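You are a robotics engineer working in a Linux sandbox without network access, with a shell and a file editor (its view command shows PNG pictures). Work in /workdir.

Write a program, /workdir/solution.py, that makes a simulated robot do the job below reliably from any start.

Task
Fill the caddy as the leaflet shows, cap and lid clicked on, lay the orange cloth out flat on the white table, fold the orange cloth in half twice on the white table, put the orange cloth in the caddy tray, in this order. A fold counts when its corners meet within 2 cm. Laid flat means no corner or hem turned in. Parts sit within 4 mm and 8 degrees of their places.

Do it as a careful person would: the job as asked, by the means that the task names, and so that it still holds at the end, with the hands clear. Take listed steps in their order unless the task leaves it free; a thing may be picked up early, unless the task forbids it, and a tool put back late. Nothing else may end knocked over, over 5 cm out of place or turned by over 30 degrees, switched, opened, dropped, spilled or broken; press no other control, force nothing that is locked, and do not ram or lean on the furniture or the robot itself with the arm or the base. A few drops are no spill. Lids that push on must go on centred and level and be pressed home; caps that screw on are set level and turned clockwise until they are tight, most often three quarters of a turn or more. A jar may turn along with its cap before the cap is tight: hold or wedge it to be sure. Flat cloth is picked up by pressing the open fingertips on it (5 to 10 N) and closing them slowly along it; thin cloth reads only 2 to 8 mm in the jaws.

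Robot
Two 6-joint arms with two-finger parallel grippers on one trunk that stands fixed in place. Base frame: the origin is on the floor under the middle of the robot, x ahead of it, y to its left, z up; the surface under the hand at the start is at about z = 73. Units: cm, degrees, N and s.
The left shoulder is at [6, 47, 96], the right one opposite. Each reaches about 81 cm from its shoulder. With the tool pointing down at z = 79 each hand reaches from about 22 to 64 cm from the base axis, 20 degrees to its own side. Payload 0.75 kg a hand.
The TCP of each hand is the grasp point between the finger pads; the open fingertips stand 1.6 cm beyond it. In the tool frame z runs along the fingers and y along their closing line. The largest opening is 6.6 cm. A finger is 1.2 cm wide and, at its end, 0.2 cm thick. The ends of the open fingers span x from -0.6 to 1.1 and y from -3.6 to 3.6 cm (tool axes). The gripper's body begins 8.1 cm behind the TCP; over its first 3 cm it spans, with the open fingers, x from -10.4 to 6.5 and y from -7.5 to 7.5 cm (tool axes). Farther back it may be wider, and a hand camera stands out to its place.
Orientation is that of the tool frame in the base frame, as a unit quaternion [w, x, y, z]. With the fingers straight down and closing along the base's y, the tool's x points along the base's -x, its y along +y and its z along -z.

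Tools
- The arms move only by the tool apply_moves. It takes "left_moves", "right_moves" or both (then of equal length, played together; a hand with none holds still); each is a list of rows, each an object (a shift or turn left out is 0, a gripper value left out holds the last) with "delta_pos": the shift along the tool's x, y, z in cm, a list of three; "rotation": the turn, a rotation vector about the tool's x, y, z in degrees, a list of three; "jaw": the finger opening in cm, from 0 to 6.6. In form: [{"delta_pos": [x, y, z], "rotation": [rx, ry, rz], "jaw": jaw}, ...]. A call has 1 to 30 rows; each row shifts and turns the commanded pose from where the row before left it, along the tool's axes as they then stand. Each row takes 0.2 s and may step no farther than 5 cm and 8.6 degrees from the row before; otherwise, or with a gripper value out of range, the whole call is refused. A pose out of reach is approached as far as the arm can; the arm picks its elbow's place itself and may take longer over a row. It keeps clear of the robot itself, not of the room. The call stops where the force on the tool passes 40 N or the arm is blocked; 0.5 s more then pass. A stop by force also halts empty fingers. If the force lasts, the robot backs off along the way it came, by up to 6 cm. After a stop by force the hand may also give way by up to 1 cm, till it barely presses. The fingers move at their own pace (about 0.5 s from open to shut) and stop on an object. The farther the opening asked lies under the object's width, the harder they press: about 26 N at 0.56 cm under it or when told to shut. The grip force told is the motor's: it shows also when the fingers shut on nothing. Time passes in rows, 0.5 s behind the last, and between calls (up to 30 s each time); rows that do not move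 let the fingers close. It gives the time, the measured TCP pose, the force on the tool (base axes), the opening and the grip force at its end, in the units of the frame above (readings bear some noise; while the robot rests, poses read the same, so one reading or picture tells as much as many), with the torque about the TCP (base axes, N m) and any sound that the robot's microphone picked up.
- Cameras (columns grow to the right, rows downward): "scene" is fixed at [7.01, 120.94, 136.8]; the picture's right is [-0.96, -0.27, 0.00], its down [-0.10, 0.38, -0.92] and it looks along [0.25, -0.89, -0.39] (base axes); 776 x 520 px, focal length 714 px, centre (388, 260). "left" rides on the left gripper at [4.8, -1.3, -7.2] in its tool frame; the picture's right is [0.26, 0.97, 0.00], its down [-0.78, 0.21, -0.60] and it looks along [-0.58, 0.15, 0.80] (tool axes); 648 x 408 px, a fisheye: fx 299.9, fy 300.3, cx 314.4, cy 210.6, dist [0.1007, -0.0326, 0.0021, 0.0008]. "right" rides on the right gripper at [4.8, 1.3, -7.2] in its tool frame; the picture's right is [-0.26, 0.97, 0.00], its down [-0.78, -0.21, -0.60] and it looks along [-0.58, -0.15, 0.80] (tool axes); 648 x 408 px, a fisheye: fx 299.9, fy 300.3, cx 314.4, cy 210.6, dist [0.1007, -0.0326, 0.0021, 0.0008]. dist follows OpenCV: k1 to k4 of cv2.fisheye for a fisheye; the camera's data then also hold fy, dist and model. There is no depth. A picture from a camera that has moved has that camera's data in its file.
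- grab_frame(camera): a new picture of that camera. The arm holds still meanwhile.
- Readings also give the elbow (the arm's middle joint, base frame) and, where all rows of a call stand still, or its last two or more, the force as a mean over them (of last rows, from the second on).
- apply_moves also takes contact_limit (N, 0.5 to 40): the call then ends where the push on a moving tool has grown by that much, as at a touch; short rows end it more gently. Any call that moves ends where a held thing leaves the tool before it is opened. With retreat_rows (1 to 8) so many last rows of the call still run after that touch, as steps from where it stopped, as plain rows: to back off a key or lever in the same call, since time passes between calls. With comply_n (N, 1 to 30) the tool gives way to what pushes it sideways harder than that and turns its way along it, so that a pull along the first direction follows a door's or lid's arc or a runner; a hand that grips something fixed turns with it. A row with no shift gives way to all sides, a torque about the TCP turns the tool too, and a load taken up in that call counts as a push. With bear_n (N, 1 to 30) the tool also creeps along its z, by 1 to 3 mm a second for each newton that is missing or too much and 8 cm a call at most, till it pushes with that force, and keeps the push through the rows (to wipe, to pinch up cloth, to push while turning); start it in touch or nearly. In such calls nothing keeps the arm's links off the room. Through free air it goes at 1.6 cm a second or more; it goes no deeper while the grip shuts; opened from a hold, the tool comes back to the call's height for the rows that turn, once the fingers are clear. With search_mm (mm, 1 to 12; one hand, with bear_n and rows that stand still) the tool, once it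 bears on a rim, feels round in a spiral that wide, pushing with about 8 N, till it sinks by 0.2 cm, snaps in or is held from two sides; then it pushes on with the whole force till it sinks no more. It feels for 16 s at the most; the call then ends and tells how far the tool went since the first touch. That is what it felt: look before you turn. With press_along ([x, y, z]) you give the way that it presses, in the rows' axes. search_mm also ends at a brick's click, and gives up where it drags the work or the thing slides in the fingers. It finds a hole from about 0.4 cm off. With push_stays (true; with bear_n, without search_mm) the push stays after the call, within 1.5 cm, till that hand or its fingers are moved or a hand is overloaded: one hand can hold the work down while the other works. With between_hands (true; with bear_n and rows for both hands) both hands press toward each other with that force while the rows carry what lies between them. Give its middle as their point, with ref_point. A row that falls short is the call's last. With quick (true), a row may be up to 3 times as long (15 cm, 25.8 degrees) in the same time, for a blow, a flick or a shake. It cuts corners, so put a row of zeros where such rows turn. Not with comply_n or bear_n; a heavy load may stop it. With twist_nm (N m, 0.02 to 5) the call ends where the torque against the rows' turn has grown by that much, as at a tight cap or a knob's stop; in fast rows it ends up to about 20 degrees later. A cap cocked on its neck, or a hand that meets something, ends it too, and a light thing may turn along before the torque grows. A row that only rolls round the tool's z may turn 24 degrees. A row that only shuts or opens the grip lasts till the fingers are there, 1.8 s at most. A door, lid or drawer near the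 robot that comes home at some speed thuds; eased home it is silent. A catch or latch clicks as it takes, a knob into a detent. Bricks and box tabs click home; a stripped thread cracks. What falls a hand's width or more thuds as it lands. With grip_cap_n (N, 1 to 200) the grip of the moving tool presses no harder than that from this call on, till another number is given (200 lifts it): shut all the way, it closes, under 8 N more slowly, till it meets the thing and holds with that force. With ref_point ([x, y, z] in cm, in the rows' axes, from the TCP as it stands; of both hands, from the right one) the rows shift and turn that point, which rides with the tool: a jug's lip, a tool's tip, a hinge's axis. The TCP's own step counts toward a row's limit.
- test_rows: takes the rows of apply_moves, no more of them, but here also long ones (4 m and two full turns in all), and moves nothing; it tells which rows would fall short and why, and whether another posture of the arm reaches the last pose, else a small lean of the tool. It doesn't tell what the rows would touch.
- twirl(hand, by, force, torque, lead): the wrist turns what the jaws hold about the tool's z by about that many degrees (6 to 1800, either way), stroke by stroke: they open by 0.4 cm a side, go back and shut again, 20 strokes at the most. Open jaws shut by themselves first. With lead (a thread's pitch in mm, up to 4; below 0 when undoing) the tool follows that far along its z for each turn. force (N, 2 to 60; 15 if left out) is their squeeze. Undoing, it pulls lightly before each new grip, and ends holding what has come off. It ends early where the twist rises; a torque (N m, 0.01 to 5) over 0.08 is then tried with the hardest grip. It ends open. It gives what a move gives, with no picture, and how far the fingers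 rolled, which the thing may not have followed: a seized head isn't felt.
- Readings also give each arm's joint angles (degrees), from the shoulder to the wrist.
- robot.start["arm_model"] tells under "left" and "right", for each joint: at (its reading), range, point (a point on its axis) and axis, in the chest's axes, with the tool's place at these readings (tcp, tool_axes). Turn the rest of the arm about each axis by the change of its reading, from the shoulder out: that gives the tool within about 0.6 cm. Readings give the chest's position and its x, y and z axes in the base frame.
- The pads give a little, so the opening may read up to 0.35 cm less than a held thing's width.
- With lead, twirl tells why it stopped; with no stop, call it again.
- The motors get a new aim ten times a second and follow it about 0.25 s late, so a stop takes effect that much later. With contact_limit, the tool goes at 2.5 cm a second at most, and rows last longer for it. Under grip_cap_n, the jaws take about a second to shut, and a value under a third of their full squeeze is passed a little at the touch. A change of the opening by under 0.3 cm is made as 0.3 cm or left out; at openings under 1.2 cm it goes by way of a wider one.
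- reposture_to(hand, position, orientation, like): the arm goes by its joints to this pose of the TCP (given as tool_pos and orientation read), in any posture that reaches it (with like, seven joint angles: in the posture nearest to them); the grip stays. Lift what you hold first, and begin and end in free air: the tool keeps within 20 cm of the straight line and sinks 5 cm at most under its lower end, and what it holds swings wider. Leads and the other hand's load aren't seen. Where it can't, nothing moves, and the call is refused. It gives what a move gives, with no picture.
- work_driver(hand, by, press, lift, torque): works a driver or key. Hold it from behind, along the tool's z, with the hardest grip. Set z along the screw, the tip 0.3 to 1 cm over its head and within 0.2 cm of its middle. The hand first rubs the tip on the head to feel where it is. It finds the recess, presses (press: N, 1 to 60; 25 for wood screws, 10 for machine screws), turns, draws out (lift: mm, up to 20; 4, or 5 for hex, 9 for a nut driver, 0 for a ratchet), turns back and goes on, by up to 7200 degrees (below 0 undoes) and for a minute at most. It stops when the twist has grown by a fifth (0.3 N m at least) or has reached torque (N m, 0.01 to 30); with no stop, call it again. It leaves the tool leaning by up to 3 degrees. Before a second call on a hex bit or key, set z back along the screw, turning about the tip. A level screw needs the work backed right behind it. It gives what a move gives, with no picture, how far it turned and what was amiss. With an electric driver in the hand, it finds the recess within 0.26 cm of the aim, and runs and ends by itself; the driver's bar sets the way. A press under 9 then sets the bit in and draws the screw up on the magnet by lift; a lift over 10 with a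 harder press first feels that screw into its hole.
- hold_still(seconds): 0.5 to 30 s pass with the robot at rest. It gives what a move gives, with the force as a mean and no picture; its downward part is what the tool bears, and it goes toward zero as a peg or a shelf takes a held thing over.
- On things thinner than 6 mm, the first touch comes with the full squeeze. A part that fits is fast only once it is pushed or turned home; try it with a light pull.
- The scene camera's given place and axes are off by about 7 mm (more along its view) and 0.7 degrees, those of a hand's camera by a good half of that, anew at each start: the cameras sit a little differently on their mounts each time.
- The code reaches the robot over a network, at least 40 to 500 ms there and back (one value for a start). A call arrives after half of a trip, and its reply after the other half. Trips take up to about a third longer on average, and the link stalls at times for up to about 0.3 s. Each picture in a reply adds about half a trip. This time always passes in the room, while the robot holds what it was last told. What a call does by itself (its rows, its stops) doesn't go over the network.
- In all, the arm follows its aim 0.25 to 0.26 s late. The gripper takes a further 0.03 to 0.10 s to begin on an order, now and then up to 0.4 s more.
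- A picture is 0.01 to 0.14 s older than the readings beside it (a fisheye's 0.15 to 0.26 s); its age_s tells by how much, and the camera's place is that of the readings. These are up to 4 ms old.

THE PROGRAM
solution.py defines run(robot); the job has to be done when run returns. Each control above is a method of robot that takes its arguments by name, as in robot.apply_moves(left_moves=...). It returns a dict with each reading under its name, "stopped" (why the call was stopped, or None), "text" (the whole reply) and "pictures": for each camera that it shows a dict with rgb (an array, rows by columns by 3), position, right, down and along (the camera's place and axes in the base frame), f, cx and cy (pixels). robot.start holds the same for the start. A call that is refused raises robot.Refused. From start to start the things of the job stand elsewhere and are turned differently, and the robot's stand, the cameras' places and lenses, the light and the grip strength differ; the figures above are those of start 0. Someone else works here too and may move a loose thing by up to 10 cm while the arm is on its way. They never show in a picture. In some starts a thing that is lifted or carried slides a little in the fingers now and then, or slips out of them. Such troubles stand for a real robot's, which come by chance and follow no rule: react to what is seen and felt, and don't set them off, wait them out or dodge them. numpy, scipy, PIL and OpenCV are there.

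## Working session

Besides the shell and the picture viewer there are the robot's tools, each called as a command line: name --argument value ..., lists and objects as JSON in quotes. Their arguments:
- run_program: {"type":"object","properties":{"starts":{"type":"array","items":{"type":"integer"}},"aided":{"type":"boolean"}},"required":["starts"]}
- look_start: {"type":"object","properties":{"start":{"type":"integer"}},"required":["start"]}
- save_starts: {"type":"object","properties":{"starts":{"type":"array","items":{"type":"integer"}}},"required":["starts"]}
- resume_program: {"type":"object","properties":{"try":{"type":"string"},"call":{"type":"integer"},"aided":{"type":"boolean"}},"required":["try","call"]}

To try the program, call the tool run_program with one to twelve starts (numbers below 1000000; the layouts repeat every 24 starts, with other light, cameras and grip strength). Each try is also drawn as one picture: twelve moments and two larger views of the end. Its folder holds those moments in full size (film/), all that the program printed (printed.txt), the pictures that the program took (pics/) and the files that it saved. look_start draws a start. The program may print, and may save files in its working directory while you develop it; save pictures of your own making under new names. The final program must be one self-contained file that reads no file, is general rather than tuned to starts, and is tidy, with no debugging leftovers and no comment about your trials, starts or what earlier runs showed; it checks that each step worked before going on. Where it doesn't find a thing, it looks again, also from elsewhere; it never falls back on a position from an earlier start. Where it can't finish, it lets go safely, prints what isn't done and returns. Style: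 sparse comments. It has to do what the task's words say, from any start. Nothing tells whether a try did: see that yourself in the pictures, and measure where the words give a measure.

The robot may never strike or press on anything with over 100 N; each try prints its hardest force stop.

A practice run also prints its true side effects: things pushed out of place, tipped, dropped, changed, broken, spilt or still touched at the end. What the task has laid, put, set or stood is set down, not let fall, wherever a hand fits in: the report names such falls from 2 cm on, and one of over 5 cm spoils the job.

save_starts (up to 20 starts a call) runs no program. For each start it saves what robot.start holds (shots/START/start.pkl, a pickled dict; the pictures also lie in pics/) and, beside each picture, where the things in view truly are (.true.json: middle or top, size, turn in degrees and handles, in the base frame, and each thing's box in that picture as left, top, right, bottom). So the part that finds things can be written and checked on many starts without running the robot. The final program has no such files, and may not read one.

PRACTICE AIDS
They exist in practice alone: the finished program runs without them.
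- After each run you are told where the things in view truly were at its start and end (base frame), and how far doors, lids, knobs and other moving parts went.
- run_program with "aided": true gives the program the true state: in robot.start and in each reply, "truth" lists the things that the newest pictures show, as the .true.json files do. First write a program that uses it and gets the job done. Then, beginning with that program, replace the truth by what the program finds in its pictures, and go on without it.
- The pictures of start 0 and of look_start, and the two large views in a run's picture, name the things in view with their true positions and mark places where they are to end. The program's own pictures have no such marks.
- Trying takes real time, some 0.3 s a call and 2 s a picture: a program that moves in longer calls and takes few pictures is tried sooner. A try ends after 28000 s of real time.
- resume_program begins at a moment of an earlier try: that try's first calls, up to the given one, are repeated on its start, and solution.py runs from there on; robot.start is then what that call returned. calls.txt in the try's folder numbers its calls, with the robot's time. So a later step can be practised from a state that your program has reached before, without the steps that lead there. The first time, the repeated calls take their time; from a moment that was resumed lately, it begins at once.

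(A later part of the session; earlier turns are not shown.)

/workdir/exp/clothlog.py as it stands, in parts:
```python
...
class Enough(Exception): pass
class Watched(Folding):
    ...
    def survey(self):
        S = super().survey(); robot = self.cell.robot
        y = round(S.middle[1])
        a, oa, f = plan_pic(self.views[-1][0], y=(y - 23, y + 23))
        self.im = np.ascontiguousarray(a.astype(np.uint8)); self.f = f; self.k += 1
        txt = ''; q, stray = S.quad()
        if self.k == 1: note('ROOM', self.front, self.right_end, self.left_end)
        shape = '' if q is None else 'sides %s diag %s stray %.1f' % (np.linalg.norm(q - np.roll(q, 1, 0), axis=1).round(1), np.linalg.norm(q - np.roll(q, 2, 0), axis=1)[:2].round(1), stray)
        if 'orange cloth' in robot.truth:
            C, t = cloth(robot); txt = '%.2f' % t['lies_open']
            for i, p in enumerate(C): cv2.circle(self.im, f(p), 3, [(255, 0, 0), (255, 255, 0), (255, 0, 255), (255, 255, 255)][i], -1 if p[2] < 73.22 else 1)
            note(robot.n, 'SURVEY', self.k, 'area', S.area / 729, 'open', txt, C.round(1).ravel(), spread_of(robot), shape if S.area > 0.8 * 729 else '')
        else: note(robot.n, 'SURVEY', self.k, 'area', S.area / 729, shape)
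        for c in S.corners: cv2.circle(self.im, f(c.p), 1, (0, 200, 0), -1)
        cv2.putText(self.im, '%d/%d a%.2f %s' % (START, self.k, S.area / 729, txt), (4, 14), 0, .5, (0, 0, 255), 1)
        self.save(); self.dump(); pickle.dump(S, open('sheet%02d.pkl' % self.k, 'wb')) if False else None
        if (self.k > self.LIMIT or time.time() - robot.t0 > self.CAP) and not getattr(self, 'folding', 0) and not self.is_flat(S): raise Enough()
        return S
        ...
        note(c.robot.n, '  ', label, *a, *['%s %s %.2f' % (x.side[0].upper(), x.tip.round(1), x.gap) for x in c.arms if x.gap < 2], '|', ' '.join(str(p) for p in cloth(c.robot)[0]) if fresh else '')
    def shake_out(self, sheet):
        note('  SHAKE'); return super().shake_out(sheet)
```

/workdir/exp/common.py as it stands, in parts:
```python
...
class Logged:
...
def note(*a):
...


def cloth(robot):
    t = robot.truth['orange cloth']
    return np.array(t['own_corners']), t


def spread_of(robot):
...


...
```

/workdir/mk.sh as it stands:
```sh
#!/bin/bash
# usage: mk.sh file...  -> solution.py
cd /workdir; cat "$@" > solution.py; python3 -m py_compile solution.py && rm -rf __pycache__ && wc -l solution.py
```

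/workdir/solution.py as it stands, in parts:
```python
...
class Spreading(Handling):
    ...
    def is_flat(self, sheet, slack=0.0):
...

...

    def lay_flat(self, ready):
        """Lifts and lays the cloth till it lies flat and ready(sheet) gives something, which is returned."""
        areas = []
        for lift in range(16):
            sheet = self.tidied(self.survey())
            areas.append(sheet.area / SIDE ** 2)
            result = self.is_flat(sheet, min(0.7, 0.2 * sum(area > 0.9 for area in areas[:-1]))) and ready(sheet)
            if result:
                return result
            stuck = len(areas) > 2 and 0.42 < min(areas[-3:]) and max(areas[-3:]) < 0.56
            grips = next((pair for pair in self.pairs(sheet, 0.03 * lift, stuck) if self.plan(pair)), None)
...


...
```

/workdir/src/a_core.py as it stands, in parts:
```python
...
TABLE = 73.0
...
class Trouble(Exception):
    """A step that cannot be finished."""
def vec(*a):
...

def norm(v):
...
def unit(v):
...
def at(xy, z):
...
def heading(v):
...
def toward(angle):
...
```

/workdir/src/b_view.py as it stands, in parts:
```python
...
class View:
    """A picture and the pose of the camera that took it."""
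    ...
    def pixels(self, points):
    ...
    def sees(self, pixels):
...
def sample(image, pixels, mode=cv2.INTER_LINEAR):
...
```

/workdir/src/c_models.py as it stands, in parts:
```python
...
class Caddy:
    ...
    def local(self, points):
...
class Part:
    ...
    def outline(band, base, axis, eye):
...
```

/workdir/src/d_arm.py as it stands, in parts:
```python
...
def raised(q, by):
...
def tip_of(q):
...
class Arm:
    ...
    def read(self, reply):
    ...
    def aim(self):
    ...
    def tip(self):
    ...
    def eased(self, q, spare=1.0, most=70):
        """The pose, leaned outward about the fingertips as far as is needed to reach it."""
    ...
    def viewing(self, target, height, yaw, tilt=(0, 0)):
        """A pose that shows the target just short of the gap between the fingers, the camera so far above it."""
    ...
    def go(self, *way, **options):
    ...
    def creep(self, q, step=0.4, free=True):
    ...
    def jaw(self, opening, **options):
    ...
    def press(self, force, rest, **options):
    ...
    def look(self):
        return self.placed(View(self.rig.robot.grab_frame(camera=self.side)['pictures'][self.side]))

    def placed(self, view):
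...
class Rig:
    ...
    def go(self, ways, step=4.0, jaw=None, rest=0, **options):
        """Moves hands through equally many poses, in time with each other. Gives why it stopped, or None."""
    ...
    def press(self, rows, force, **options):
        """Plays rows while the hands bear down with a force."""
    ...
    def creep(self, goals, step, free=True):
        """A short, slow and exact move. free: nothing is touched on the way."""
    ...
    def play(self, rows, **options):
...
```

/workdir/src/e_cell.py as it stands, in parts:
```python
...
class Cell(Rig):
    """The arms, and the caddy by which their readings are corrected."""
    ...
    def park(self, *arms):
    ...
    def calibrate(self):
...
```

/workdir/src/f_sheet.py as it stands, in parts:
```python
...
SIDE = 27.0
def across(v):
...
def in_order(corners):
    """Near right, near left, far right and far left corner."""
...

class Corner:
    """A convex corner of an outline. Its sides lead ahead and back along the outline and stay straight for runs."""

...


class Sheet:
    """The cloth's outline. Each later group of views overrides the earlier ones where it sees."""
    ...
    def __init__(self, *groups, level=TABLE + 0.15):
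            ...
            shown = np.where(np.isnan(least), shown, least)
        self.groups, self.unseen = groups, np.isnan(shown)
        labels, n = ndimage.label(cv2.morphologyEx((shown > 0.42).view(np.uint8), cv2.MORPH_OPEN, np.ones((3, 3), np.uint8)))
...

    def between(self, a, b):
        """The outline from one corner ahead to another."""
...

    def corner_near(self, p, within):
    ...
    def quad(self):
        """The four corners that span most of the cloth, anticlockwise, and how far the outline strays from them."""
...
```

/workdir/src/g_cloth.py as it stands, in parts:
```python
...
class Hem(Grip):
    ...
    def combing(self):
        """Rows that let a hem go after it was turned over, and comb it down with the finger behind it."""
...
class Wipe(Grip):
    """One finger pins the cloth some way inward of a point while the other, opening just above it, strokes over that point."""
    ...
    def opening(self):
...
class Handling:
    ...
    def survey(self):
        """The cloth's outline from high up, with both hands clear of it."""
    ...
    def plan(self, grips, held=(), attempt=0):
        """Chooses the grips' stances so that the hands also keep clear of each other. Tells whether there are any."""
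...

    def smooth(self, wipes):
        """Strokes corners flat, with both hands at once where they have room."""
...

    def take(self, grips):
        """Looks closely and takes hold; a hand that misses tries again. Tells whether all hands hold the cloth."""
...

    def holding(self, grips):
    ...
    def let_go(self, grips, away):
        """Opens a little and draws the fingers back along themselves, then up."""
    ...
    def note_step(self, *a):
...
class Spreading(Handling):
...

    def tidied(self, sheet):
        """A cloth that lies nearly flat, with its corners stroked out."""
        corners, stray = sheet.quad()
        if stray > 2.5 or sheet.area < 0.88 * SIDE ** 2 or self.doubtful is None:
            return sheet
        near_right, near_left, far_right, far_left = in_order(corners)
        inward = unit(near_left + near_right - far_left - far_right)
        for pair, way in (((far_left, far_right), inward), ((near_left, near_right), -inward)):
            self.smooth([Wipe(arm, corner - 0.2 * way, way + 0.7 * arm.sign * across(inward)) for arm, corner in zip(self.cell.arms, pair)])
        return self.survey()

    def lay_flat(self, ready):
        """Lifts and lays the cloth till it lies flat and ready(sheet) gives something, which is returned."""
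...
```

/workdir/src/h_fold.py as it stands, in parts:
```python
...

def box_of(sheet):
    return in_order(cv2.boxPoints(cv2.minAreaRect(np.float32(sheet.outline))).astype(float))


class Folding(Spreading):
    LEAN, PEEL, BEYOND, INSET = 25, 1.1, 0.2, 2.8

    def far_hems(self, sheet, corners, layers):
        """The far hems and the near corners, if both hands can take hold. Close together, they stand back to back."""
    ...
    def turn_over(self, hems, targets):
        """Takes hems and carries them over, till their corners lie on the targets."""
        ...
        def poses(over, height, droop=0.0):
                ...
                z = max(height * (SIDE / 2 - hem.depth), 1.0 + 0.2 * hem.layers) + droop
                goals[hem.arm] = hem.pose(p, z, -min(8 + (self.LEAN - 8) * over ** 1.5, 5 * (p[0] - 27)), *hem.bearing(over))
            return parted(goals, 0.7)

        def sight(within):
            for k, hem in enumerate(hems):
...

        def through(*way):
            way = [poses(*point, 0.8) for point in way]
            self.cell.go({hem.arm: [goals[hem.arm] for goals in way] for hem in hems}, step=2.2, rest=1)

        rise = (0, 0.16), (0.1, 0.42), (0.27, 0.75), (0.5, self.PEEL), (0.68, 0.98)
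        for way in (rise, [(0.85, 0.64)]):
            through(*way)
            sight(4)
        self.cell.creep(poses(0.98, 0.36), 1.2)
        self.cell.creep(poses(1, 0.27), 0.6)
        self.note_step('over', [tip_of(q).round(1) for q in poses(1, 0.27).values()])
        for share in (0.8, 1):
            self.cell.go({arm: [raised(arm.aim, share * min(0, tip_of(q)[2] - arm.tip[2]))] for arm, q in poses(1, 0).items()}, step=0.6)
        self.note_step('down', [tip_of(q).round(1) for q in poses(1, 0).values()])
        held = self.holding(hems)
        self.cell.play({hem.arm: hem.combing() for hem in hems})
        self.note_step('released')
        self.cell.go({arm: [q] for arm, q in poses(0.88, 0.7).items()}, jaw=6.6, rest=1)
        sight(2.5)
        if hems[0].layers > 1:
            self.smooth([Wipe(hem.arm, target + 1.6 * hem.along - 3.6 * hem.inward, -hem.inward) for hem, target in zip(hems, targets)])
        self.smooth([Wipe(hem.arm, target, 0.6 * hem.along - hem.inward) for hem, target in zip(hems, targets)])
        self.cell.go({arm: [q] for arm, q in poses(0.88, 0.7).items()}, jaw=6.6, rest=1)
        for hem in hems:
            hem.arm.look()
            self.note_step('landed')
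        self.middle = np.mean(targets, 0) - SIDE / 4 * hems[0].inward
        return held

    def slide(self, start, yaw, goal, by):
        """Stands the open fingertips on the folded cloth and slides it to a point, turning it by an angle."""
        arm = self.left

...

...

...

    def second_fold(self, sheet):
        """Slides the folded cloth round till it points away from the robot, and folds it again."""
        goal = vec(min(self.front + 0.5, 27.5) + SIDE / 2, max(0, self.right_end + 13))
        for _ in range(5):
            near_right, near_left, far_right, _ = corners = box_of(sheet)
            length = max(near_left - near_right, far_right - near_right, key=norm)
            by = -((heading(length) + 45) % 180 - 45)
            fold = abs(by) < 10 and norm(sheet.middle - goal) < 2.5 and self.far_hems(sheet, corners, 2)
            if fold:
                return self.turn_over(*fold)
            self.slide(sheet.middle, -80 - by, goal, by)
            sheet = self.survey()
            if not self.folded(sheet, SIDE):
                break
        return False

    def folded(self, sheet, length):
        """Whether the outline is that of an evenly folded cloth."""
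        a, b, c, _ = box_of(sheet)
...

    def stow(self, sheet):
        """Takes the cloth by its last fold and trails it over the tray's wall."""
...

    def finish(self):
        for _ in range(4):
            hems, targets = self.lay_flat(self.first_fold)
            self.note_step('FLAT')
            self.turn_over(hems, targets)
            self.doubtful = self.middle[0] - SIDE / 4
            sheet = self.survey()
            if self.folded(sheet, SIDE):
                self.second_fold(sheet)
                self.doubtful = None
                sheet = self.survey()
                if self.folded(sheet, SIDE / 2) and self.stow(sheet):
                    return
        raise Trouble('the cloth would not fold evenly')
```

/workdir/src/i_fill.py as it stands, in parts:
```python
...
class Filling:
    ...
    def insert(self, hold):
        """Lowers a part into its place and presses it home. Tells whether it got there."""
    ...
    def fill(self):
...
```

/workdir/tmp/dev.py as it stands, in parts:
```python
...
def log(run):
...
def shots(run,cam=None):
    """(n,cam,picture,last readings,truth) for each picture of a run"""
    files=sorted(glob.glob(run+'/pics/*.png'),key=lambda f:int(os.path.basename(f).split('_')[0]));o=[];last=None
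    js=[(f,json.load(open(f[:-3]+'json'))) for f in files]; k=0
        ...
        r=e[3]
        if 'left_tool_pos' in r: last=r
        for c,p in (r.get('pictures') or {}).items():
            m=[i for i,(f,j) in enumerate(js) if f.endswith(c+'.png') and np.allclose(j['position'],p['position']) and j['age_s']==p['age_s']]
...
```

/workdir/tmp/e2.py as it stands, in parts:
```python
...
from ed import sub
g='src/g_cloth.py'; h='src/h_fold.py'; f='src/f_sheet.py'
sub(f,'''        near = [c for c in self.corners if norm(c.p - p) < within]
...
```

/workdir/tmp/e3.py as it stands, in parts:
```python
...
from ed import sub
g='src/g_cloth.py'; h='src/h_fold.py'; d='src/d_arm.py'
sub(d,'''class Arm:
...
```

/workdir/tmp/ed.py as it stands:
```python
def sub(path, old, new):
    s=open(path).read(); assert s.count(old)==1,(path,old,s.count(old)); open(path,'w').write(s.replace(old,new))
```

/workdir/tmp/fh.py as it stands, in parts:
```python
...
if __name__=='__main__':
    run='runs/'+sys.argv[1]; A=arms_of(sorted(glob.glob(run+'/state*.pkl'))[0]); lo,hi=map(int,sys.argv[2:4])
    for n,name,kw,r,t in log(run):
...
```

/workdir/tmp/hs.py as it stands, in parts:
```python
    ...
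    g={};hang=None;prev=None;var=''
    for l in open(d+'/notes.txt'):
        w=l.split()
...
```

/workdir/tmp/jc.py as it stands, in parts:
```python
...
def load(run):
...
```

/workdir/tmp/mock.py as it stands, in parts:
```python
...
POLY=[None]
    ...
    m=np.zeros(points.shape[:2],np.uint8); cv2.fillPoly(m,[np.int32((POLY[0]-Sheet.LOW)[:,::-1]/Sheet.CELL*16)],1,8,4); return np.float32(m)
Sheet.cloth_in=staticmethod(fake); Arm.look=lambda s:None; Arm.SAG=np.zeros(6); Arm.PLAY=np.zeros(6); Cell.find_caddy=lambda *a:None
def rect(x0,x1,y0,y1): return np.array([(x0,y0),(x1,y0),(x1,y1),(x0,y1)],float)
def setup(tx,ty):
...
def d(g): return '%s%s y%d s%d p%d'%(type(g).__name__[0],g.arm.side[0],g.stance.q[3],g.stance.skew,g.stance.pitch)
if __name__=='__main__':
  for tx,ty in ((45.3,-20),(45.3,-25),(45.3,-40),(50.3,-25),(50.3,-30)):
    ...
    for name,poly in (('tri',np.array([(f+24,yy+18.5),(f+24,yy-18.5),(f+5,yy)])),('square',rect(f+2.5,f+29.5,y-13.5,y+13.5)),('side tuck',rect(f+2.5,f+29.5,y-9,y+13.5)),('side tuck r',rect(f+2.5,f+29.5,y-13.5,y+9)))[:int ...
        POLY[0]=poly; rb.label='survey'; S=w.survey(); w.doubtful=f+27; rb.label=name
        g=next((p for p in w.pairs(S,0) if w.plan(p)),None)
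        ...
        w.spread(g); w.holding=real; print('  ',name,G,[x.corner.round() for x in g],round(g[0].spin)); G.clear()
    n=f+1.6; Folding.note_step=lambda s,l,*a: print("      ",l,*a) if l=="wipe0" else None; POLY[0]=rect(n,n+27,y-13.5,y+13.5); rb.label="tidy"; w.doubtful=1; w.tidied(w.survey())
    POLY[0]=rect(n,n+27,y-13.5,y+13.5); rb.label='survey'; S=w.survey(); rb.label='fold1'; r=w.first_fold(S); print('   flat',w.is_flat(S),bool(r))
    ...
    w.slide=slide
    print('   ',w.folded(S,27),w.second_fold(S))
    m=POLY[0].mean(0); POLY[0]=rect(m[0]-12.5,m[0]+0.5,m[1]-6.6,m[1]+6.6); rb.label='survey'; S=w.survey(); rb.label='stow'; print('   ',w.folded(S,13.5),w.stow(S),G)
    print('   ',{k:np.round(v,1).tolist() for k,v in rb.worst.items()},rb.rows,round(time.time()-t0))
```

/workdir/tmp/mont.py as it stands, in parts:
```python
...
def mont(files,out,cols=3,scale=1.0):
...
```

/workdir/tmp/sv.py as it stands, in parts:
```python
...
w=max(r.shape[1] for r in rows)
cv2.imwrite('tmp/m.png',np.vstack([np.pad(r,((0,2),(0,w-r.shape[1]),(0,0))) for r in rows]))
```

```bash
cd /workdir && sed -n 1,67p src/b_view.py; grep -l "landed" runs/03[89]*/notes.txt runs/04*/notes.txt; cat > tmp/rg.py <<'E'
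from dev import *
import re
def landed(run):
    """views taken at 'landed' notes"""
    txt=open('runs/'+run+'/notes.txt').read().split('\n')
    ns=[int(l.split()[0]) for l in txt if ' landed' in l]
    sts=sorted(glob.glob('runs/'+run+'/state*.pkl')); st=pickle.load(open(sts[-1],'rb')); arms={}
    for side in ('left','right'):
        a=object.__new__(Arm); vars(a).update(st['arms'][side]); a.mount=object.__new__(Mount); vars(a.mount).update(st['mounts'][side]); arms[side]=a
    L=log('runs/'+run); G=[e for e in L if e[1]=='grab_frame']
    files=sorted([f for f in glob.glob('runs/'+run+'/pics/*.png') if not os.path.basename(f).startswith('000')],key=lambda f:int(os.path.basename(f).split('_')[0]))
    files=dict(zip([e[0] for e in G],files[len(files)-len(G):])); last=None; out=[]; T=None
    for n,name,kw,r,t in L:
        if 'left_tool_pos' in r: last=r
        for x in r.get('truth') or []:
            if x['name']=='orange cloth': T=np.array(x['own_corners'])
        if name=='grab_frame' and n in ns:
            cam=kw['camera']; a=arms[cam]; a.read(last)
            v=a.placed(View(dict(r['pictures'][cam],rgb=cv2.imread(files[n])[:,:,::-1]))); v.n=n; v.cam=cam; v.T=T; v.tip=a.tip; out.append(v)
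    return out
if __name__=='__main__':
    ims=[]
    for run in sys.argv[1:]:
        for v in landed(run):
            c=v.T[np.argmin(np.linalg.norm(v.T[:,:2]-v.tip[:2],axis=1)),:2] if np.linalg.norm(v.T[:,:2]-v.tip[:2],axis=1).min()<9 else v.tip[:2]
            cell=0.08; xs=np.arange(c[0]+10,c[0]-6,-cell); ys=np.arange(c[1]+9,c[1]-9,-cell)
            g=np.stack(np.meshgrid(xs,ys,indexing='ij'),-1); px=v.pixels(np.dstack([g,np.full(g.shape[:2],73.4)]))
            im=sample(v.rgb/v.white*215,px)*(0.3+0.7*v.sees(px))[...,None]; im=np.ascontiguousarray(np.clip(im,0,255).astype(np.uint8)[:,:,::-1])
            sh=np.log(sample(np.float32(v.rgb[...,0]),px)+5); gm=ndimage.gaussian_gradient_magnitude(sh,0.15/cell)/cell
            e=np.clip(gm*255/1.0,0,255).astype(np.uint8); e=np.dstack([e]*3)
            for p in v.T: cv2.circle(im,(int((ys[0]-p[1])/cell),int((xs[0]-p[0])/cell)),2,(255,0,0),-1)
            cv2.putText(im,run[:3]+'/'+run.split('start')[1]+':%d'%v.n+v.cam[0],(3,14),0,.45,(0,0,255),1)
            ims.append(np.hstack([im,e]))
    mont(ims,'tmp/m.png',4,1)
E
python tmp/rg.py 040_start0 041_start0 $(grep -l "landed" runs/038*/notes.txt | cut -d/ -f2)
```

```text
# ---------------------------------------------------------------- pictures

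COLOURS = {'red': (3, 9, 0.35), 'orange': (23.5, 9, 0.33), 'yellow': (52, 8, 0.45), 'blue': (209, 12, 0.33),
           'purple': (275, 20, 0.25)}  # hue, its tolerance, least saturation


class View:
    """A picture and the pose of the camera that took it."""

    def __init__(self, picture):
        self.rgb = cv2.GaussianBlur(np.asarray(picture['rgb'], np.float32), (0, 0), 0.8)
        self.grey = self.rgb.mean(2)
        u, _, vt = np.linalg.svd(np.column_stack([picture['right'], picture['down'], picture['along']]))
        self.R, self.p = u @ vt, vec(*picture['position'])
        self.focal = vec(picture['f'], picture.get('fy', picture['f']))
        self.centre = vec(picture['cx'], picture['cy'])
        self.angle = np.linspace(0, 1.5, 600)
        if picture.get('model') == 'fisheye':
            self.radius = self.angle * np.polyval(np.r_[np.ravel(picture['dist'])[::-1], 1], self.angle ** 2)
        else:
            self.radius = np.tan(self.angle)
        rows, cols = np.indices(self.grey.shape)
        self.clear = np.hypot((cols - self.centre[0]) / self.focal[0], (rows - self.centre[1]) / self.focal[1]) < 1.08
        self.clear[:2] = self.clear[-2:] = self.clear[:, :2] = self.clear[:, -2:] = False
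        px = self.rgb[::4, ::4][self.clear[::4, ::4]]
        plain = np.ptp(px, axis=1) < 0.35 * px.max(1) + 1
        px = px[plain] if plain.sum() > 200 else px
        self.white = np.median(px[px.mean(1) >= np.percentile(px.mean(1), 70)], 0) + 1
        self.hsv = cv2.cvtColor((self.rgb / self.white).astype(np.float32), cv2.COLOR_RGB2HSV)

    def tint(self, colour):
        """How strongly each pixel shows a colour."""
        if colour == 'white':
            return 0.5 * (1 - self.hsv[..., 1]) * self.hsv[..., 2]
        hue, tolerance, _ = COLOURS[colour]
        off = np.abs(wrap(self.hsv[..., 0] - hue)) / tolerance
        return self.hsv[..., 1] * self.hsv[..., 2] * np.clip(2 - off, 0, 1)

    def mask(self, colour):
        hue, tolerance, least = COLOURS[colour]
        h, s, v = np.moveaxis(self.hsv, -1, 0)
        return (np.abs(wrap(h - hue)) < tolerance) & (s > least) & (s * v > 0.07)

    def image_of(self, local):
        r = np.hypot(local[..., 0], local[..., 1]) + 1e-9
        scale = np.interp(np.arctan2(r, local[..., 2]), self.angle, self.radius) / r
        return self.centre + self.focal * local[..., :2] * scale[..., None]

    def pixels(self, points):
        return self.image_of((np.asarray(points, float) - self.p) @ self.R)

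    def rays(self, pixels):
        q = (np.asarray(pixels, float) - self.centre) / self.focal
        r = np.hypot(q[..., 0], q[..., 1]) + 1e-9
        angle = np.interp(r, self.radius, self.angle)
        return np.concatenate([q * (np.sin(angle) / r)[..., None], np.cos(angle)[..., None]], -1) @ self.R.T

    def on_level(self, pixels, z):
        d = self.rays(pixels)
        return self.p + d * ((z - self.p[2]) / np.minimum(d[..., 2], -1e-3))[..., None]

    def sees(self, pixels):
        return sample(self.clear.view(np.uint8), pixels, cv2.INTER_NEAREST) > 0


runs/038_start0/notes.txt
runs/038_start17/notes.txt
runs/038_start2/notes.txt
runs/038_start4/notes.txt
runs/038_start8/notes.txt
runs/038_start9/notes.txt
runs/040_start0/notes.txt
runs/041_start0/notes.txt
```

View /workdir/tmp/m.png

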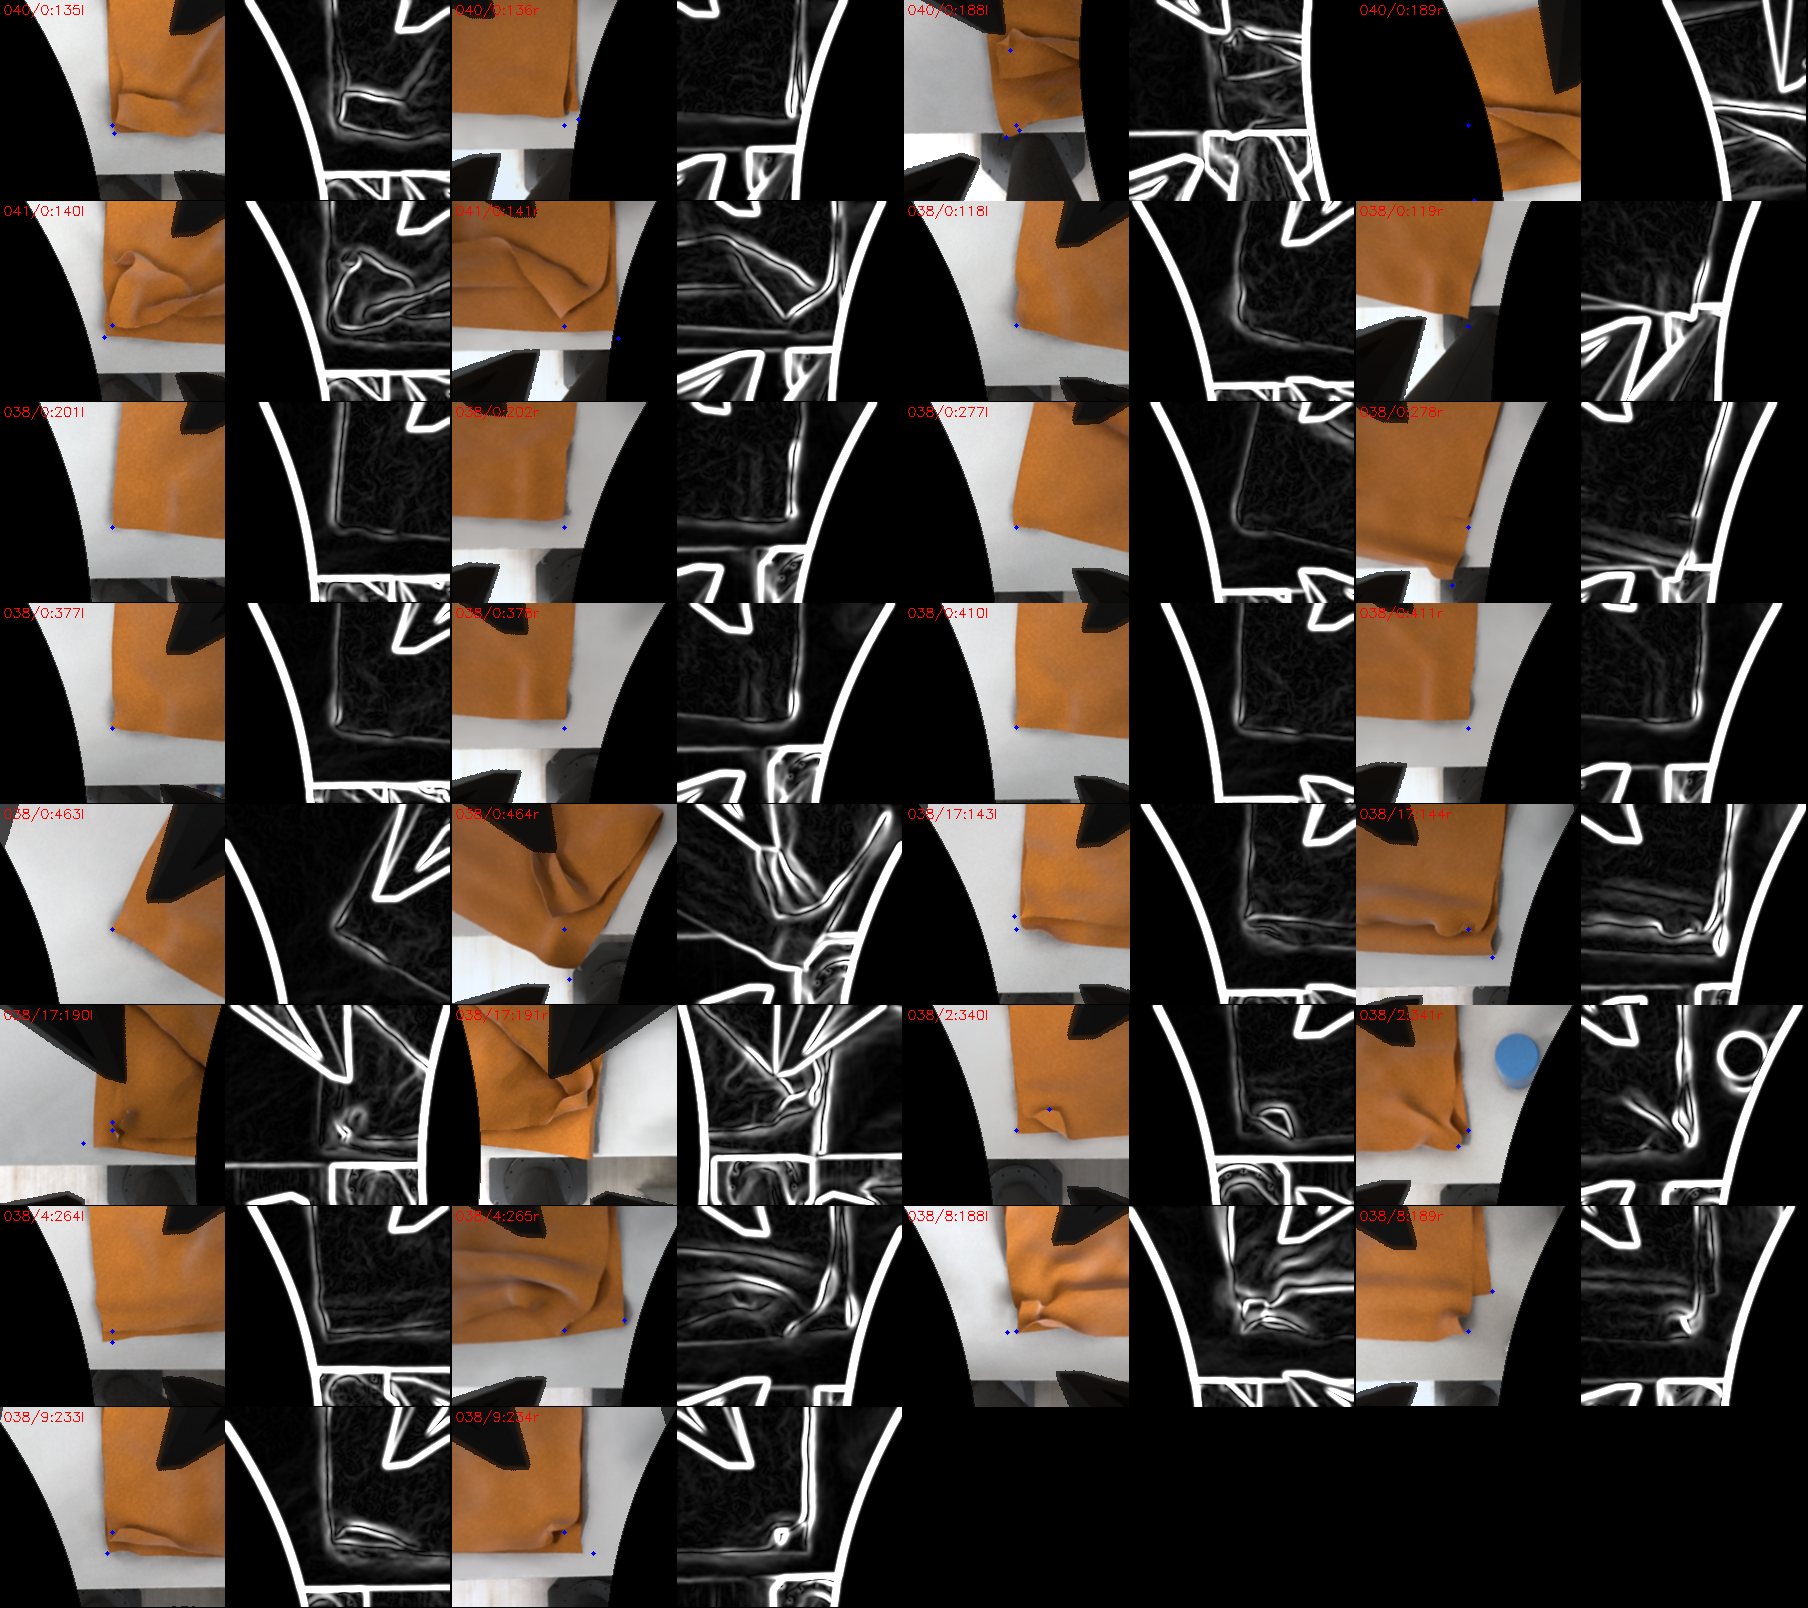

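```bash
cd /workdir && cat > tmp/e4.py <<'E'
import sys; sys.path.insert(0,'tmp')
from ed import sub
g='src/g_cloth.py'; h='src/h_fold.py'; d='src/d_arm.py'; f='src/f_sheet.py'
def between(path,a,b,new):
    s=open(path).read(); i=s.index(a); j=s.index(b,i); open(path,'w').write(s[:i]+new+s[j:])
sub(f,'''    def between(self, a, b):''','''    def creased(self, corner, inward):
        """How far inside the outline the last view still shows an edge or a roll, on the way in from a corner."""
        view = self.groups[-1][-1]
        ahead, aside = np.mgrid[-1:10.5:0.1, -2:2:0.1]
        points = corner + ahead[..., None] * inward + aside[..., None] * across(inward)
        px = view.pixels(np.dstack([points, np.full(ahead.shape, self.level)]))
        slope = 10 * ndimage.gaussian_gradient_magnitude(np.log(sample(view.rgb[..., 0], px) + 5), 1.5)
        depth = np.minimum(self.depth(points), (ahead - np.abs(aside)) / 1.414 + 0.5)
        inside = (depth > 0.4) & ndimage.binary_erosion(view.sees(px), iterations=5)
        depths = np.sort(depth[inside & (slope > max(0.3, 4 * np.median(slope[inside]) if inside.any() else 0))])
        return depths[-15] if len(depths) > 25 else 0.0

    def between(self, a, b):''')
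sub(f,"self.groups, self.unseen = groups, np.isnan(shown)","self.groups, self.level, self.unseen = groups, level, np.isnan(shown)")
between(g,'    def smooth(self, wipes):','    def take(self','''    def wipe(self, arm, point, inward):
        grip = Wipe(arm, point, inward)
        if self.plan([grip]):
            start = grip.stance.shut
            arm.go(arm.eased(raised(start, np.clip(arm.aim[2] - start[2], 4, 16))), raised(start, 3.5), step=4.8, jaw=0.6)
            arm.creep(raised(start, 1), 0.7, False)
            arm.press(grip.FORCE, rest=5)
            self.note_step('wipe0', point.round(1), grip.stance.skew, grip.stance.pitch)
            self.cell.press({arm: grip.opening()}, grip.FORCE)
            arm.go(raised(arm.aim, 2), raised(arm.aim, 5), step=2)
        else:
            self.note_step('no wipe')

    def groom(self, arm, corner, inward, layers, rounds):
        """Strokes the top layer out toward a corner till it lies smooth. Gives how far in it is still creased."""
        self.cell.park(*[other for other in self.cell.arms if other is not arm])
        for k in range(rounds + 1):
            arm.go(raised(arm.aim, max(0, TABLE + 6 - arm.tip[2])),
                   arm.eased(arm.viewing(at(corner + 3 * inward, TABLE), 21, -45 * arm.sign)), step=4.8, jaw=6.6, rest=1)
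            sheet = Sheet([arm.look()], level=TABLE + 0.1 + 0.12 * layers)
            if not sheet.found:
                return SIDE
            seen = sheet.corner_near(corner, 2.5)
            corner = seen.p if seen and abs(seen.angle - 90) < 20 else corner
            creased = sheet.creased(corner, inward)
            self.note_step('landed %s %d' % (arm.side[0], k), corner.round(1), bool(seen), 'creased', creased)
            if k == rounds or creased < (1.4 if k else 0.6):
                return creased
            way = toward(heading(inward) + (0, 20, -20)[k])
            for back in np.arange(math.ceil(max(0, 1.414 * creased - 3.3) / 3.3), -1, -1) * 3.3:
                self.wipe(arm, corner + back * way, way)

''')
between(g,'    def tidied(self, sheet):','    def lay_flat','''    def tidied(self, sheet):
        """A cloth that lies nearly flat, with its corners stroked out."""
        if sheet.quad()[1] > 3 or sheet.area < 0.88 * SIDE ** 2:
            return sheet
        near_right, near_left, far_right, far_left = box_of(sheet)
        for arm, corner in ((self.left, far_left), (self.left, near_left), (self.right, near_right), (self.right, far_right)):
            self.groom(arm, corner, unit(sheet.middle - corner), 1, 2)
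        return self.survey()

''')
sub(h,'''def box_of(sheet):
    return in_order(cv2.boxPoints(cv2.minAreaRect(np.float32(sheet.outline))).astype(float))


''','')
sub(f,'''class Corner:''','''def box_of(sheet):
    return in_order(cv2.boxPoints(cv2.minAreaRect(np.float32(sheet.outline))).astype(float))


class Corner:''')
sub(h,"LEAN, PEEL, BEYOND, INSET = 25,","LEAN, PEEL, BEYOND, INSET = 25,")
sub(h,"-min(8 + (self.LEAN - 8) * over ** 1.5, 5 * (p[0] - 27))","-min(8 + 7 * over, 5 * (p[0] - 27))")
between(h,"        def sight(within):","    def slide(",'''        def through(*way):
            way = [poses(*point, 0.8) for point in way]
            self.cell.go({hem.arm: [goals[hem.arm] for goals in way] for hem in hems}, step=2.2, rest=1)

        rise = (0, 0.16), (0.1, 0.42), (0.27, 0.75), (0.5, self.PEEL), (0.68, 0.98)
        for way in (rise, [(0.85, 0.64)]):
            through(*way)
            sheets = [Sheet([hem.arm.look()], level=TABLE + hem.level + 0.15 * hem.layers) for hem in hems]
            if not self.holding(hems) or any(sheet.found and sheet.depth(start) > 0 for sheet, start in zip(sheets, starts)):
                self.note_step('LEFT BEHIND')
                targets = [target + out for target in targets]
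                through(*rise[::-1], (-0.03, 0))
                self.let_go(hems, -hems[0].inward)
                return False
            for k, sheet in enumerate(sheets):
                seen = sheet.corner_near(targets[k], 4)
                self.note_step('land %s target %s seen %s' % (hems[k].arm.side[0], targets[k].round(1), seen and (seen.p.round(1), round(seen.angle))))
                targets[k] = seen.p if seen and abs(seen.angle - 90) < 20 else targets[k]
        self.cell.creep(poses(0.98, 0.36), 1.2)
        self.cell.creep(poses(1, 0.27), 0.6)
        self.note_step('over', [tip_of(q).round(1) for q in poses(1, 0.27).values()])
        for share in (0.8, 1):
            self.cell.go({arm: [raised(arm.aim, share * min(0, tip_of(q)[2] - arm.tip[2]))] for arm, q in poses(1, 0).items()}, step=0.6)
        self.note_step('down', [tip_of(q).round(1) for q in poses(1, 0).values()])
        self.cell.play({hem.arm: hem.combing() for hem in hems})
        self.note_step('released')
        self.middle = np.mean(targets, 0) - SIDE / 4 * hems[0].inward
        creased = [self.groom(hem.arm, target, unit(hem.along - hem.inward), 2 * hem.layers, 3 if hem.layers == 1 or hem.arm is self.left else 1)
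                   for hem, target in zip(hems, targets)]
        return max(creased[:3 - hems[0].layers]) < 1.6

''')
sub(h,"                targets = [target + out for target in targets]\n                through","                through")
between(h,"    def second_fold(self, sheet):","    def folded(",'''    def second_fold(self, sheet):
        """Slides the folded cloth round till it points away from the robot, and folds it again. Gives its outline."""
        goal = vec(min(self.front + 0.5, 27.5) + SIDE / 2, max(0, self.right_end + 13))
        for _ in range(7):
            if not self.folded(sheet, SIDE):
                break
            near_right, near_left, far_right, _ = corners = box_of(sheet)
            length = max(near_left - near_right, far_right - near_right, key=norm)
            by = -((heading(length) + 45) % 180 - 45)
            fold = abs(by) < 10 and norm(sheet.middle - goal) < 2.5 and self.far_hems(sheet, corners, 2)
            if fold:
                self.turn_over(*fold)
            else:
                self.slide(sheet.middle, -80 - by, goal, by)
            sheet = self.survey()
        return sheet

''')
between(h,"    def finish(self):","        raise Trouble('the cloth would not fold evenly')",'''    def finish(self):
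        for _ in range(4):
            hems, targets = self.lay_flat(self.first_fold)
            self.note_step('FLAT')
            neat = self.turn_over(hems, targets)
            self.doubtful = self.middle[0] - SIDE / 4
            sheet = self.survey()
            self.note_step('FOLD1', neat)
            if not self.folded(sheet, SIDE):
                continue
            sheet, self.doubtful = self.second_fold(sheet), None
            self.note_step('FOLD2')
            for _ in range(3):
                if not self.folded(sheet, SIDE / 2):
                    break
                if self.stow(sheet):
                    return
                sheet = self.survey()
''')
s=open(h).read(); i=s.index("        def through(*way):"); 
print(s.count("def through"))
E
python tmp/e4.py; sed -n 1,75p src/h_fold.py
```

```text
1


# ---------------------------------------------------------------- folding it and putting it away

class Folding(Spreading):
    LEAN, PEEL, BEYOND, INSET = 25, 1.1, 0.2, 2.8

    def far_hems(self, sheet, corners, layers):
        """The far hems and the near corners, if both hands can take hold. Close together, they stand back to back."""
        near_right, near_left, far_right, far_left = corners
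        inward = unit(near_left + near_right - far_left - far_right)
        hems = [Hem(arm, sheet, corner, arm.sign * across(inward), inward, layers=layers, inset=self.INSET)
                for arm, corner in zip(self.cell.arms, (far_left, far_right))]
        for hem in hems if layers > 1 else ():
            hem.facing = 90 * hem.arm.sign
        return inward[0] < -0.97 and self.plan(hems) and (hems, [near_left, near_right])

    def turn_over(self, hems, targets):
        """Takes hems and carries them over, till their corners lie on the targets."""
        if not self.take(hems):
            return False
        out = -hems[0].inward * max(0.5, max(self.front + 1.8, 28) - min(target[0] for target in targets))
        starts, targets = [hem.pin + out for hem in hems], [target + out for target in targets]

        def poses(over, height, droop=0.0):
            goals = {}
            for hem, start, target in zip(hems, starts, targets):
                p = start + over * (target + hem.inset * hem.along + (self.BEYOND - hem.depth) * hem.inward - start)
                z = max(height * (SIDE / 2 - hem.depth), 1.0 + 0.2 * hem.layers) + droop
                goals[hem.arm] = hem.pose(p, z, -min(8 + 7 * over, 5 * (p[0] - 27)), *hem.bearing(over))
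            return parted(goals, 0.7)

        def through(*way):
            way = [poses(*point, 0.8) for point in way]
            self.cell.go({hem.arm: [goals[hem.arm] for goals in way] for hem in hems}, step=2.2, rest=1)

        rise = (0, 0.16), (0.1, 0.42), (0.27, 0.75), (0.5, self.PEEL), (0.68, 0.98)
        for way in (rise, [(0.85, 0.64)]):
            through(*way)
            sheets = [Sheet([hem.arm.look()], level=TABLE + hem.level + 0.15 * hem.layers) for hem in hems]
            if not self.holding(hems) or any(sheet.found and sheet.depth(start) > 0 for sheet, start in zip(sheets, starts)):
                self.note_step('LEFT BEHIND')
                through(*rise[::-1], (-0.03, 0))
                self.let_go(hems, -hems[0].inward)
                return False
            for k, sheet in enumerate(sheets):
                seen = sheet.corner_near(targets[k], 4)
                self.note_step('land %s target %s seen %s' % (hems[k].arm.side[0], targets[k].round(1), seen and (seen.p.round(1), round(seen.angle))))
                targets[k] = seen.p if seen and abs(seen.angle - 90) < 20 else targets[k]
        self.cell.creep(poses(0.98, 0.36), 1.2)
        self.cell.creep(poses(1, 0.27), 0.6)
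        self.note_step('over', [tip_of(q).round(1) for q in poses(1, 0.27).values()])
        for share in (0.8, 1):
            self.cell.go({arm: [raised(arm.aim, share * min(0, tip_of(q)[2] - arm.tip[2]))] for arm, q in poses(1, 0).items()}, step=0.6)
        self.note_step('down', [tip_of(q).round(1) for q in poses(1, 0).values()])
        self.cell.play({hem.arm: hem.combing() for hem in hems})
        self.note_step('released')
        self.middle = np.mean(targets, 0) - SIDE / 4 * hems[0].inward
        creased = [self.groom(hem.arm, target, unit(hem.along - hem.inward), 2 * hem.layers, 3 if hem.layers == 1 or hem.arm is self.left else 1)
                   for hem, target in zip(hems, targets)]
        return max(creased[:3 - hems[0].layers]) < 1.6

    def slide(self, start, yaw, goal, by):
        """Stands the open fingertips on the folded cloth and slides it to a point, turning it by an angle."""
        arm = self.left

        def on_way(share, z):
            turned = yaw + share * (by / 0.8 + np.clip(by, -7, 7))  # the cloth gives and slips a little as it turns
            return tip_pose(at(start + min(1, 1.6 * share) * (goal - start), z), turned, 12 * toward(turned))

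        self.cell.park(self.right)
        arm.go(on_way(0, 90), on_way(0, TABLE + 4), step=4.8, jaw=6.6)
        arm.creep(on_way(0, TABLE + 1.3), 0.9)
        arm.press(12, rest=4)
        self.note_step('slide0', arm.tip.round(1), arm.now[3:].round(1))
```

```bash
cd /workdir && python - <<'E'
s=open('/workdir/tmp/mock.py').read()
s=s.replace("def rect(","CR=[0]\ndef creased(s,c,i): CR[0]+=1; return 2.5*(CR[0]%2)\nSheet.creased=creased\ndef rect(",1)
s=s.replace("if l==\"wipe0\" else None","if l==\"no wipe\" else None")
s=s.replace("    print('   ',w.folded(S,27),w.second_fold(S))\n","    to=w.turn_over\n    def turn_over(*a):\n        to(*a); m=POLY[0].mean(0); POLY[0]=rect(m[0]-12.5,m[0]+0.5,m[1]-6.6,m[1]+6.6)\n    w.turn_over=turn_over\n    print('   ',w.folded(S,27),w.second_fold(S).area)\n")
s=s.replace("m=POLY[0].mean(0); POLY[0]=rect(m[0]-12.5,m[0]+0.5,m[1]-6.6,m[1]+6.6); rb.label='survey'","rb.label='survey'")
s=s.replace("Cell.find_caddy=lambda *a:None","Cell.find_caddy=lambda *a:None; _d=Sheet.depth; Sheet.depth=lambda s,p:-5 if sys._getframe(2).f_code.co_name=='turn_over' and np.ndim(p)==1 else _d(s,p)")
open('/workdir/tmp/mock.py','w').write(s)
E
python tmp/mock.py 0 2>&1 | cut -c1-300 | head -60
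cat > exp/g1.py <<'E'


def run(robot):
    robot = Logged(robot)
    import traceback
    try:
        c = Cell(robot)
        c.calibrate()
        sh, x = c.fit_note
        note('caddy', c.caddy.origin[:2], c.caddy.yaw, sh, x[3:15].round(1), np.abs(x[15:]).max())
        try:
            Filling(c).fill(); note(robot.n, 'FILLED', robot.last['time'], round(time.time() - robot.t0))
        except Exception:
            note(traceback.format_exc()); c.right.jaw(6.6); c.park(*c.arms)
        w = Watched(c); w.CAP = 3000; w.PICS = ('down', 'released')
        w.finish()
        c.right.go(c.right.viewing(c.caddy.origin, 30, 0), jaw=6.6, rest=1); c.right.look()
        note('END', c.caddy.local(cloth(robot)[0]).ravel(), spread_of(robot), round(time.time() - robot.t0))
    except Exception:
        note(traceback.format_exc())
E
grep -n "CAP" exp/clothlog.py
```

```text
tray 45.3 -20 y 9.5
   flat True True
    slide [38.8  2.5] 10 -90
    True 174.24000000000004
    True True ['Hl y-89 s0 p0', 'Hr y80 s-10 p28', 'Hl y89 s0 p-16', 'Hr y-100 s-10 p-24', 'Hr y90 s0 p8']
    {'': [6.1, 9.0, 1.2, 9.0], 'tidy': [1.1, 2.4, 20.4, 9.0], 'survey': [2.1, 4.5, 7.0, 9.0], 'fold1': [0.4, -0.9, 29.1, 1.5], 'slide': [3.9, 5.4, 12.0, 9.0], 'fold2': [1.1, -0.7, 25.3, 1.0], 'stow': [1.0, 3.6, 28.7, 9.0]} 1205 4
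tray 45.3 -25 y 4.5
   flat True True
    slide [38.8  0. ] 10 -90
    True 176.88000000000002
    True True ['Hl y-89 s0 p4', 'Hr y90 s0 p20', 'Hl y90 s0 p-24', 'Hr y-100 s-10 p-16', 'Hr y90 s0 p0']
    {'': [6.1, 9.0, 1.2, 9.0], 'tidy': [1.8, 2.4, 8.9, 9.0], 'survey': [4.7, 4.5, 7.0, 9.0], 'fold1': [1.2, -0.8, 21.5, 1.4], 'slide': [4.7, 5.4, 12.0, 9.0], 'fold2': [0.9, -0.6, 28.2, 0.7], 'stow': [1.0, 3.5, 28.7, 9.0]} 1193 4
tray 45.3 -40 y 1.0
   flat True True
    slide [38.8  0. ] 10 -90
    True 176.88000000000002
    True True ['Hl y-89 s0 p12', 'Hr y90 s0 p12', 'Hl y90 s0 p-24', 'Hr y-100 s-10 p-16', 'Hr y90 s0 p0']
    {'': [6.1, 9.0, 1.2, 9.0], 'tidy': [0.8, 2.4, 17.9, 9.0], 'survey': [6.4, 4.6, 7.0, 9.0], 'fold1': [1.3, -0.7, 15.2, 1.4], 'slide': [4.7, 5.4, 12.0, 9.0], 'fold2': [0.9, -0.6, 28.2, 0.9], 'stow': [1.0, 3.6, 28.7, 9.0]} 1199 4
tray 50.3 -25 y 4.5
   flat True True
    slide [41.  0.] 10 -90
    True 176.88000000000002
    True True ['Hl y-89 s0 p16', 'Hr y60 s-30 p24', 'Hl y109 s20 p-20', 'Hr y-110 s-20 p-20', 'Hr y90 s0 p4']
    {'': [6.1, 9.0, 1.2, 9.0], 'tidy': [1.0, 3.1, 20.4, 9.0], 'survey': [2.0, 9.0, 7.0, 9.0], 'fold1': [0.6, 0.8, 25.3, 1.5], 'slide': [3.3, 9.0, 12.6, 9.0], 'fold2': [1.1, 1.1, 28.2, 1.1], 'stow': [0.8, 3.5, 28.7, 9.0]} 1199 4
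tray 50.3 -30 y 1.0
   flat True True
    slide [41.  0.] 10 -90
    True 176.88000000000002
    True True ['Hl y-89 s0 p28', 'Hr y80 s-10 p24', 'Hl y109 s20 p-20', 'Hr y-110 s-20 p-20', 'Hr y90 s0 p4']
    {'': [6.1, 9.0, 1.2, 9.0], 'tidy': [1.4, 4.2, 12.6, 9.0], 'survey': [3.5, 9.0, 7.0, 9.0], 'fold1': [1.1, 2.8, 29.1, 1.4], 'slide': [3.3, 9.0, 12.8, 9.0], 'fold2': [1.0, 1.1, 28.2, 1.2], 'stow': [0.8, 3.5, 28.7, 9.0]} 1198 4
13:    k = 0; im = None; LIMIT = 99; CAP = 1e9; PICS = False
34:        if (self.k > self.LIMIT or time.time() - robot.t0 > self.CAP) and not getattr(self, 'folding', 0) and not self.is_flat(S): raise Enough()
```

```bash
cd /workdir && python - <<'E'
import sys; sys.path.insert(0,'tmp')
from ed import sub
sub('exp/clothlog.py',"    def shake_out(self, sheet):","""    def lay_flat(self, ready):
        self.folding = 0; r = super().lay_flat(ready); self.folding = 1
        return r
    def shake_out(self, sheet):""")
sub('exp/clothlog.py',"and not self.is_flat(S): raise Enough()","and not self.is_flat(S) or time.time() - robot.t0 > self.CAP + 900: raise Enough()")
sub('exp/g1.py',"w.CAP = 3000","w.CAP = 2600")
sub('exp/clothlog.py',"note(robot.n, 'SURVEY', self.k, 'area', S.area / 729, 'open', txt, C.round(1).ravel(), spread_of(robot), shape if S.area > 0.8 * 729 else '')","note(robot.n, 'SURVEY', self.k, 'area', S.area / 729, 'open', txt, C.round(1).ravel(), spread_of(robot), shape if S.area > 0.8 * 729 else '', 't', round(time.time() - robot.t0))")
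E
./mk.sh src/[a-i]_*.py exp/common.py exp/clothlog.py exp/g1.py; python -c "import ast;ast.parse(open('solution.py').read())"; python -m pyflakes solution.py 2>&1 | head
```

```text
2269 solution.py
python3.13: No module named pyflakes
```

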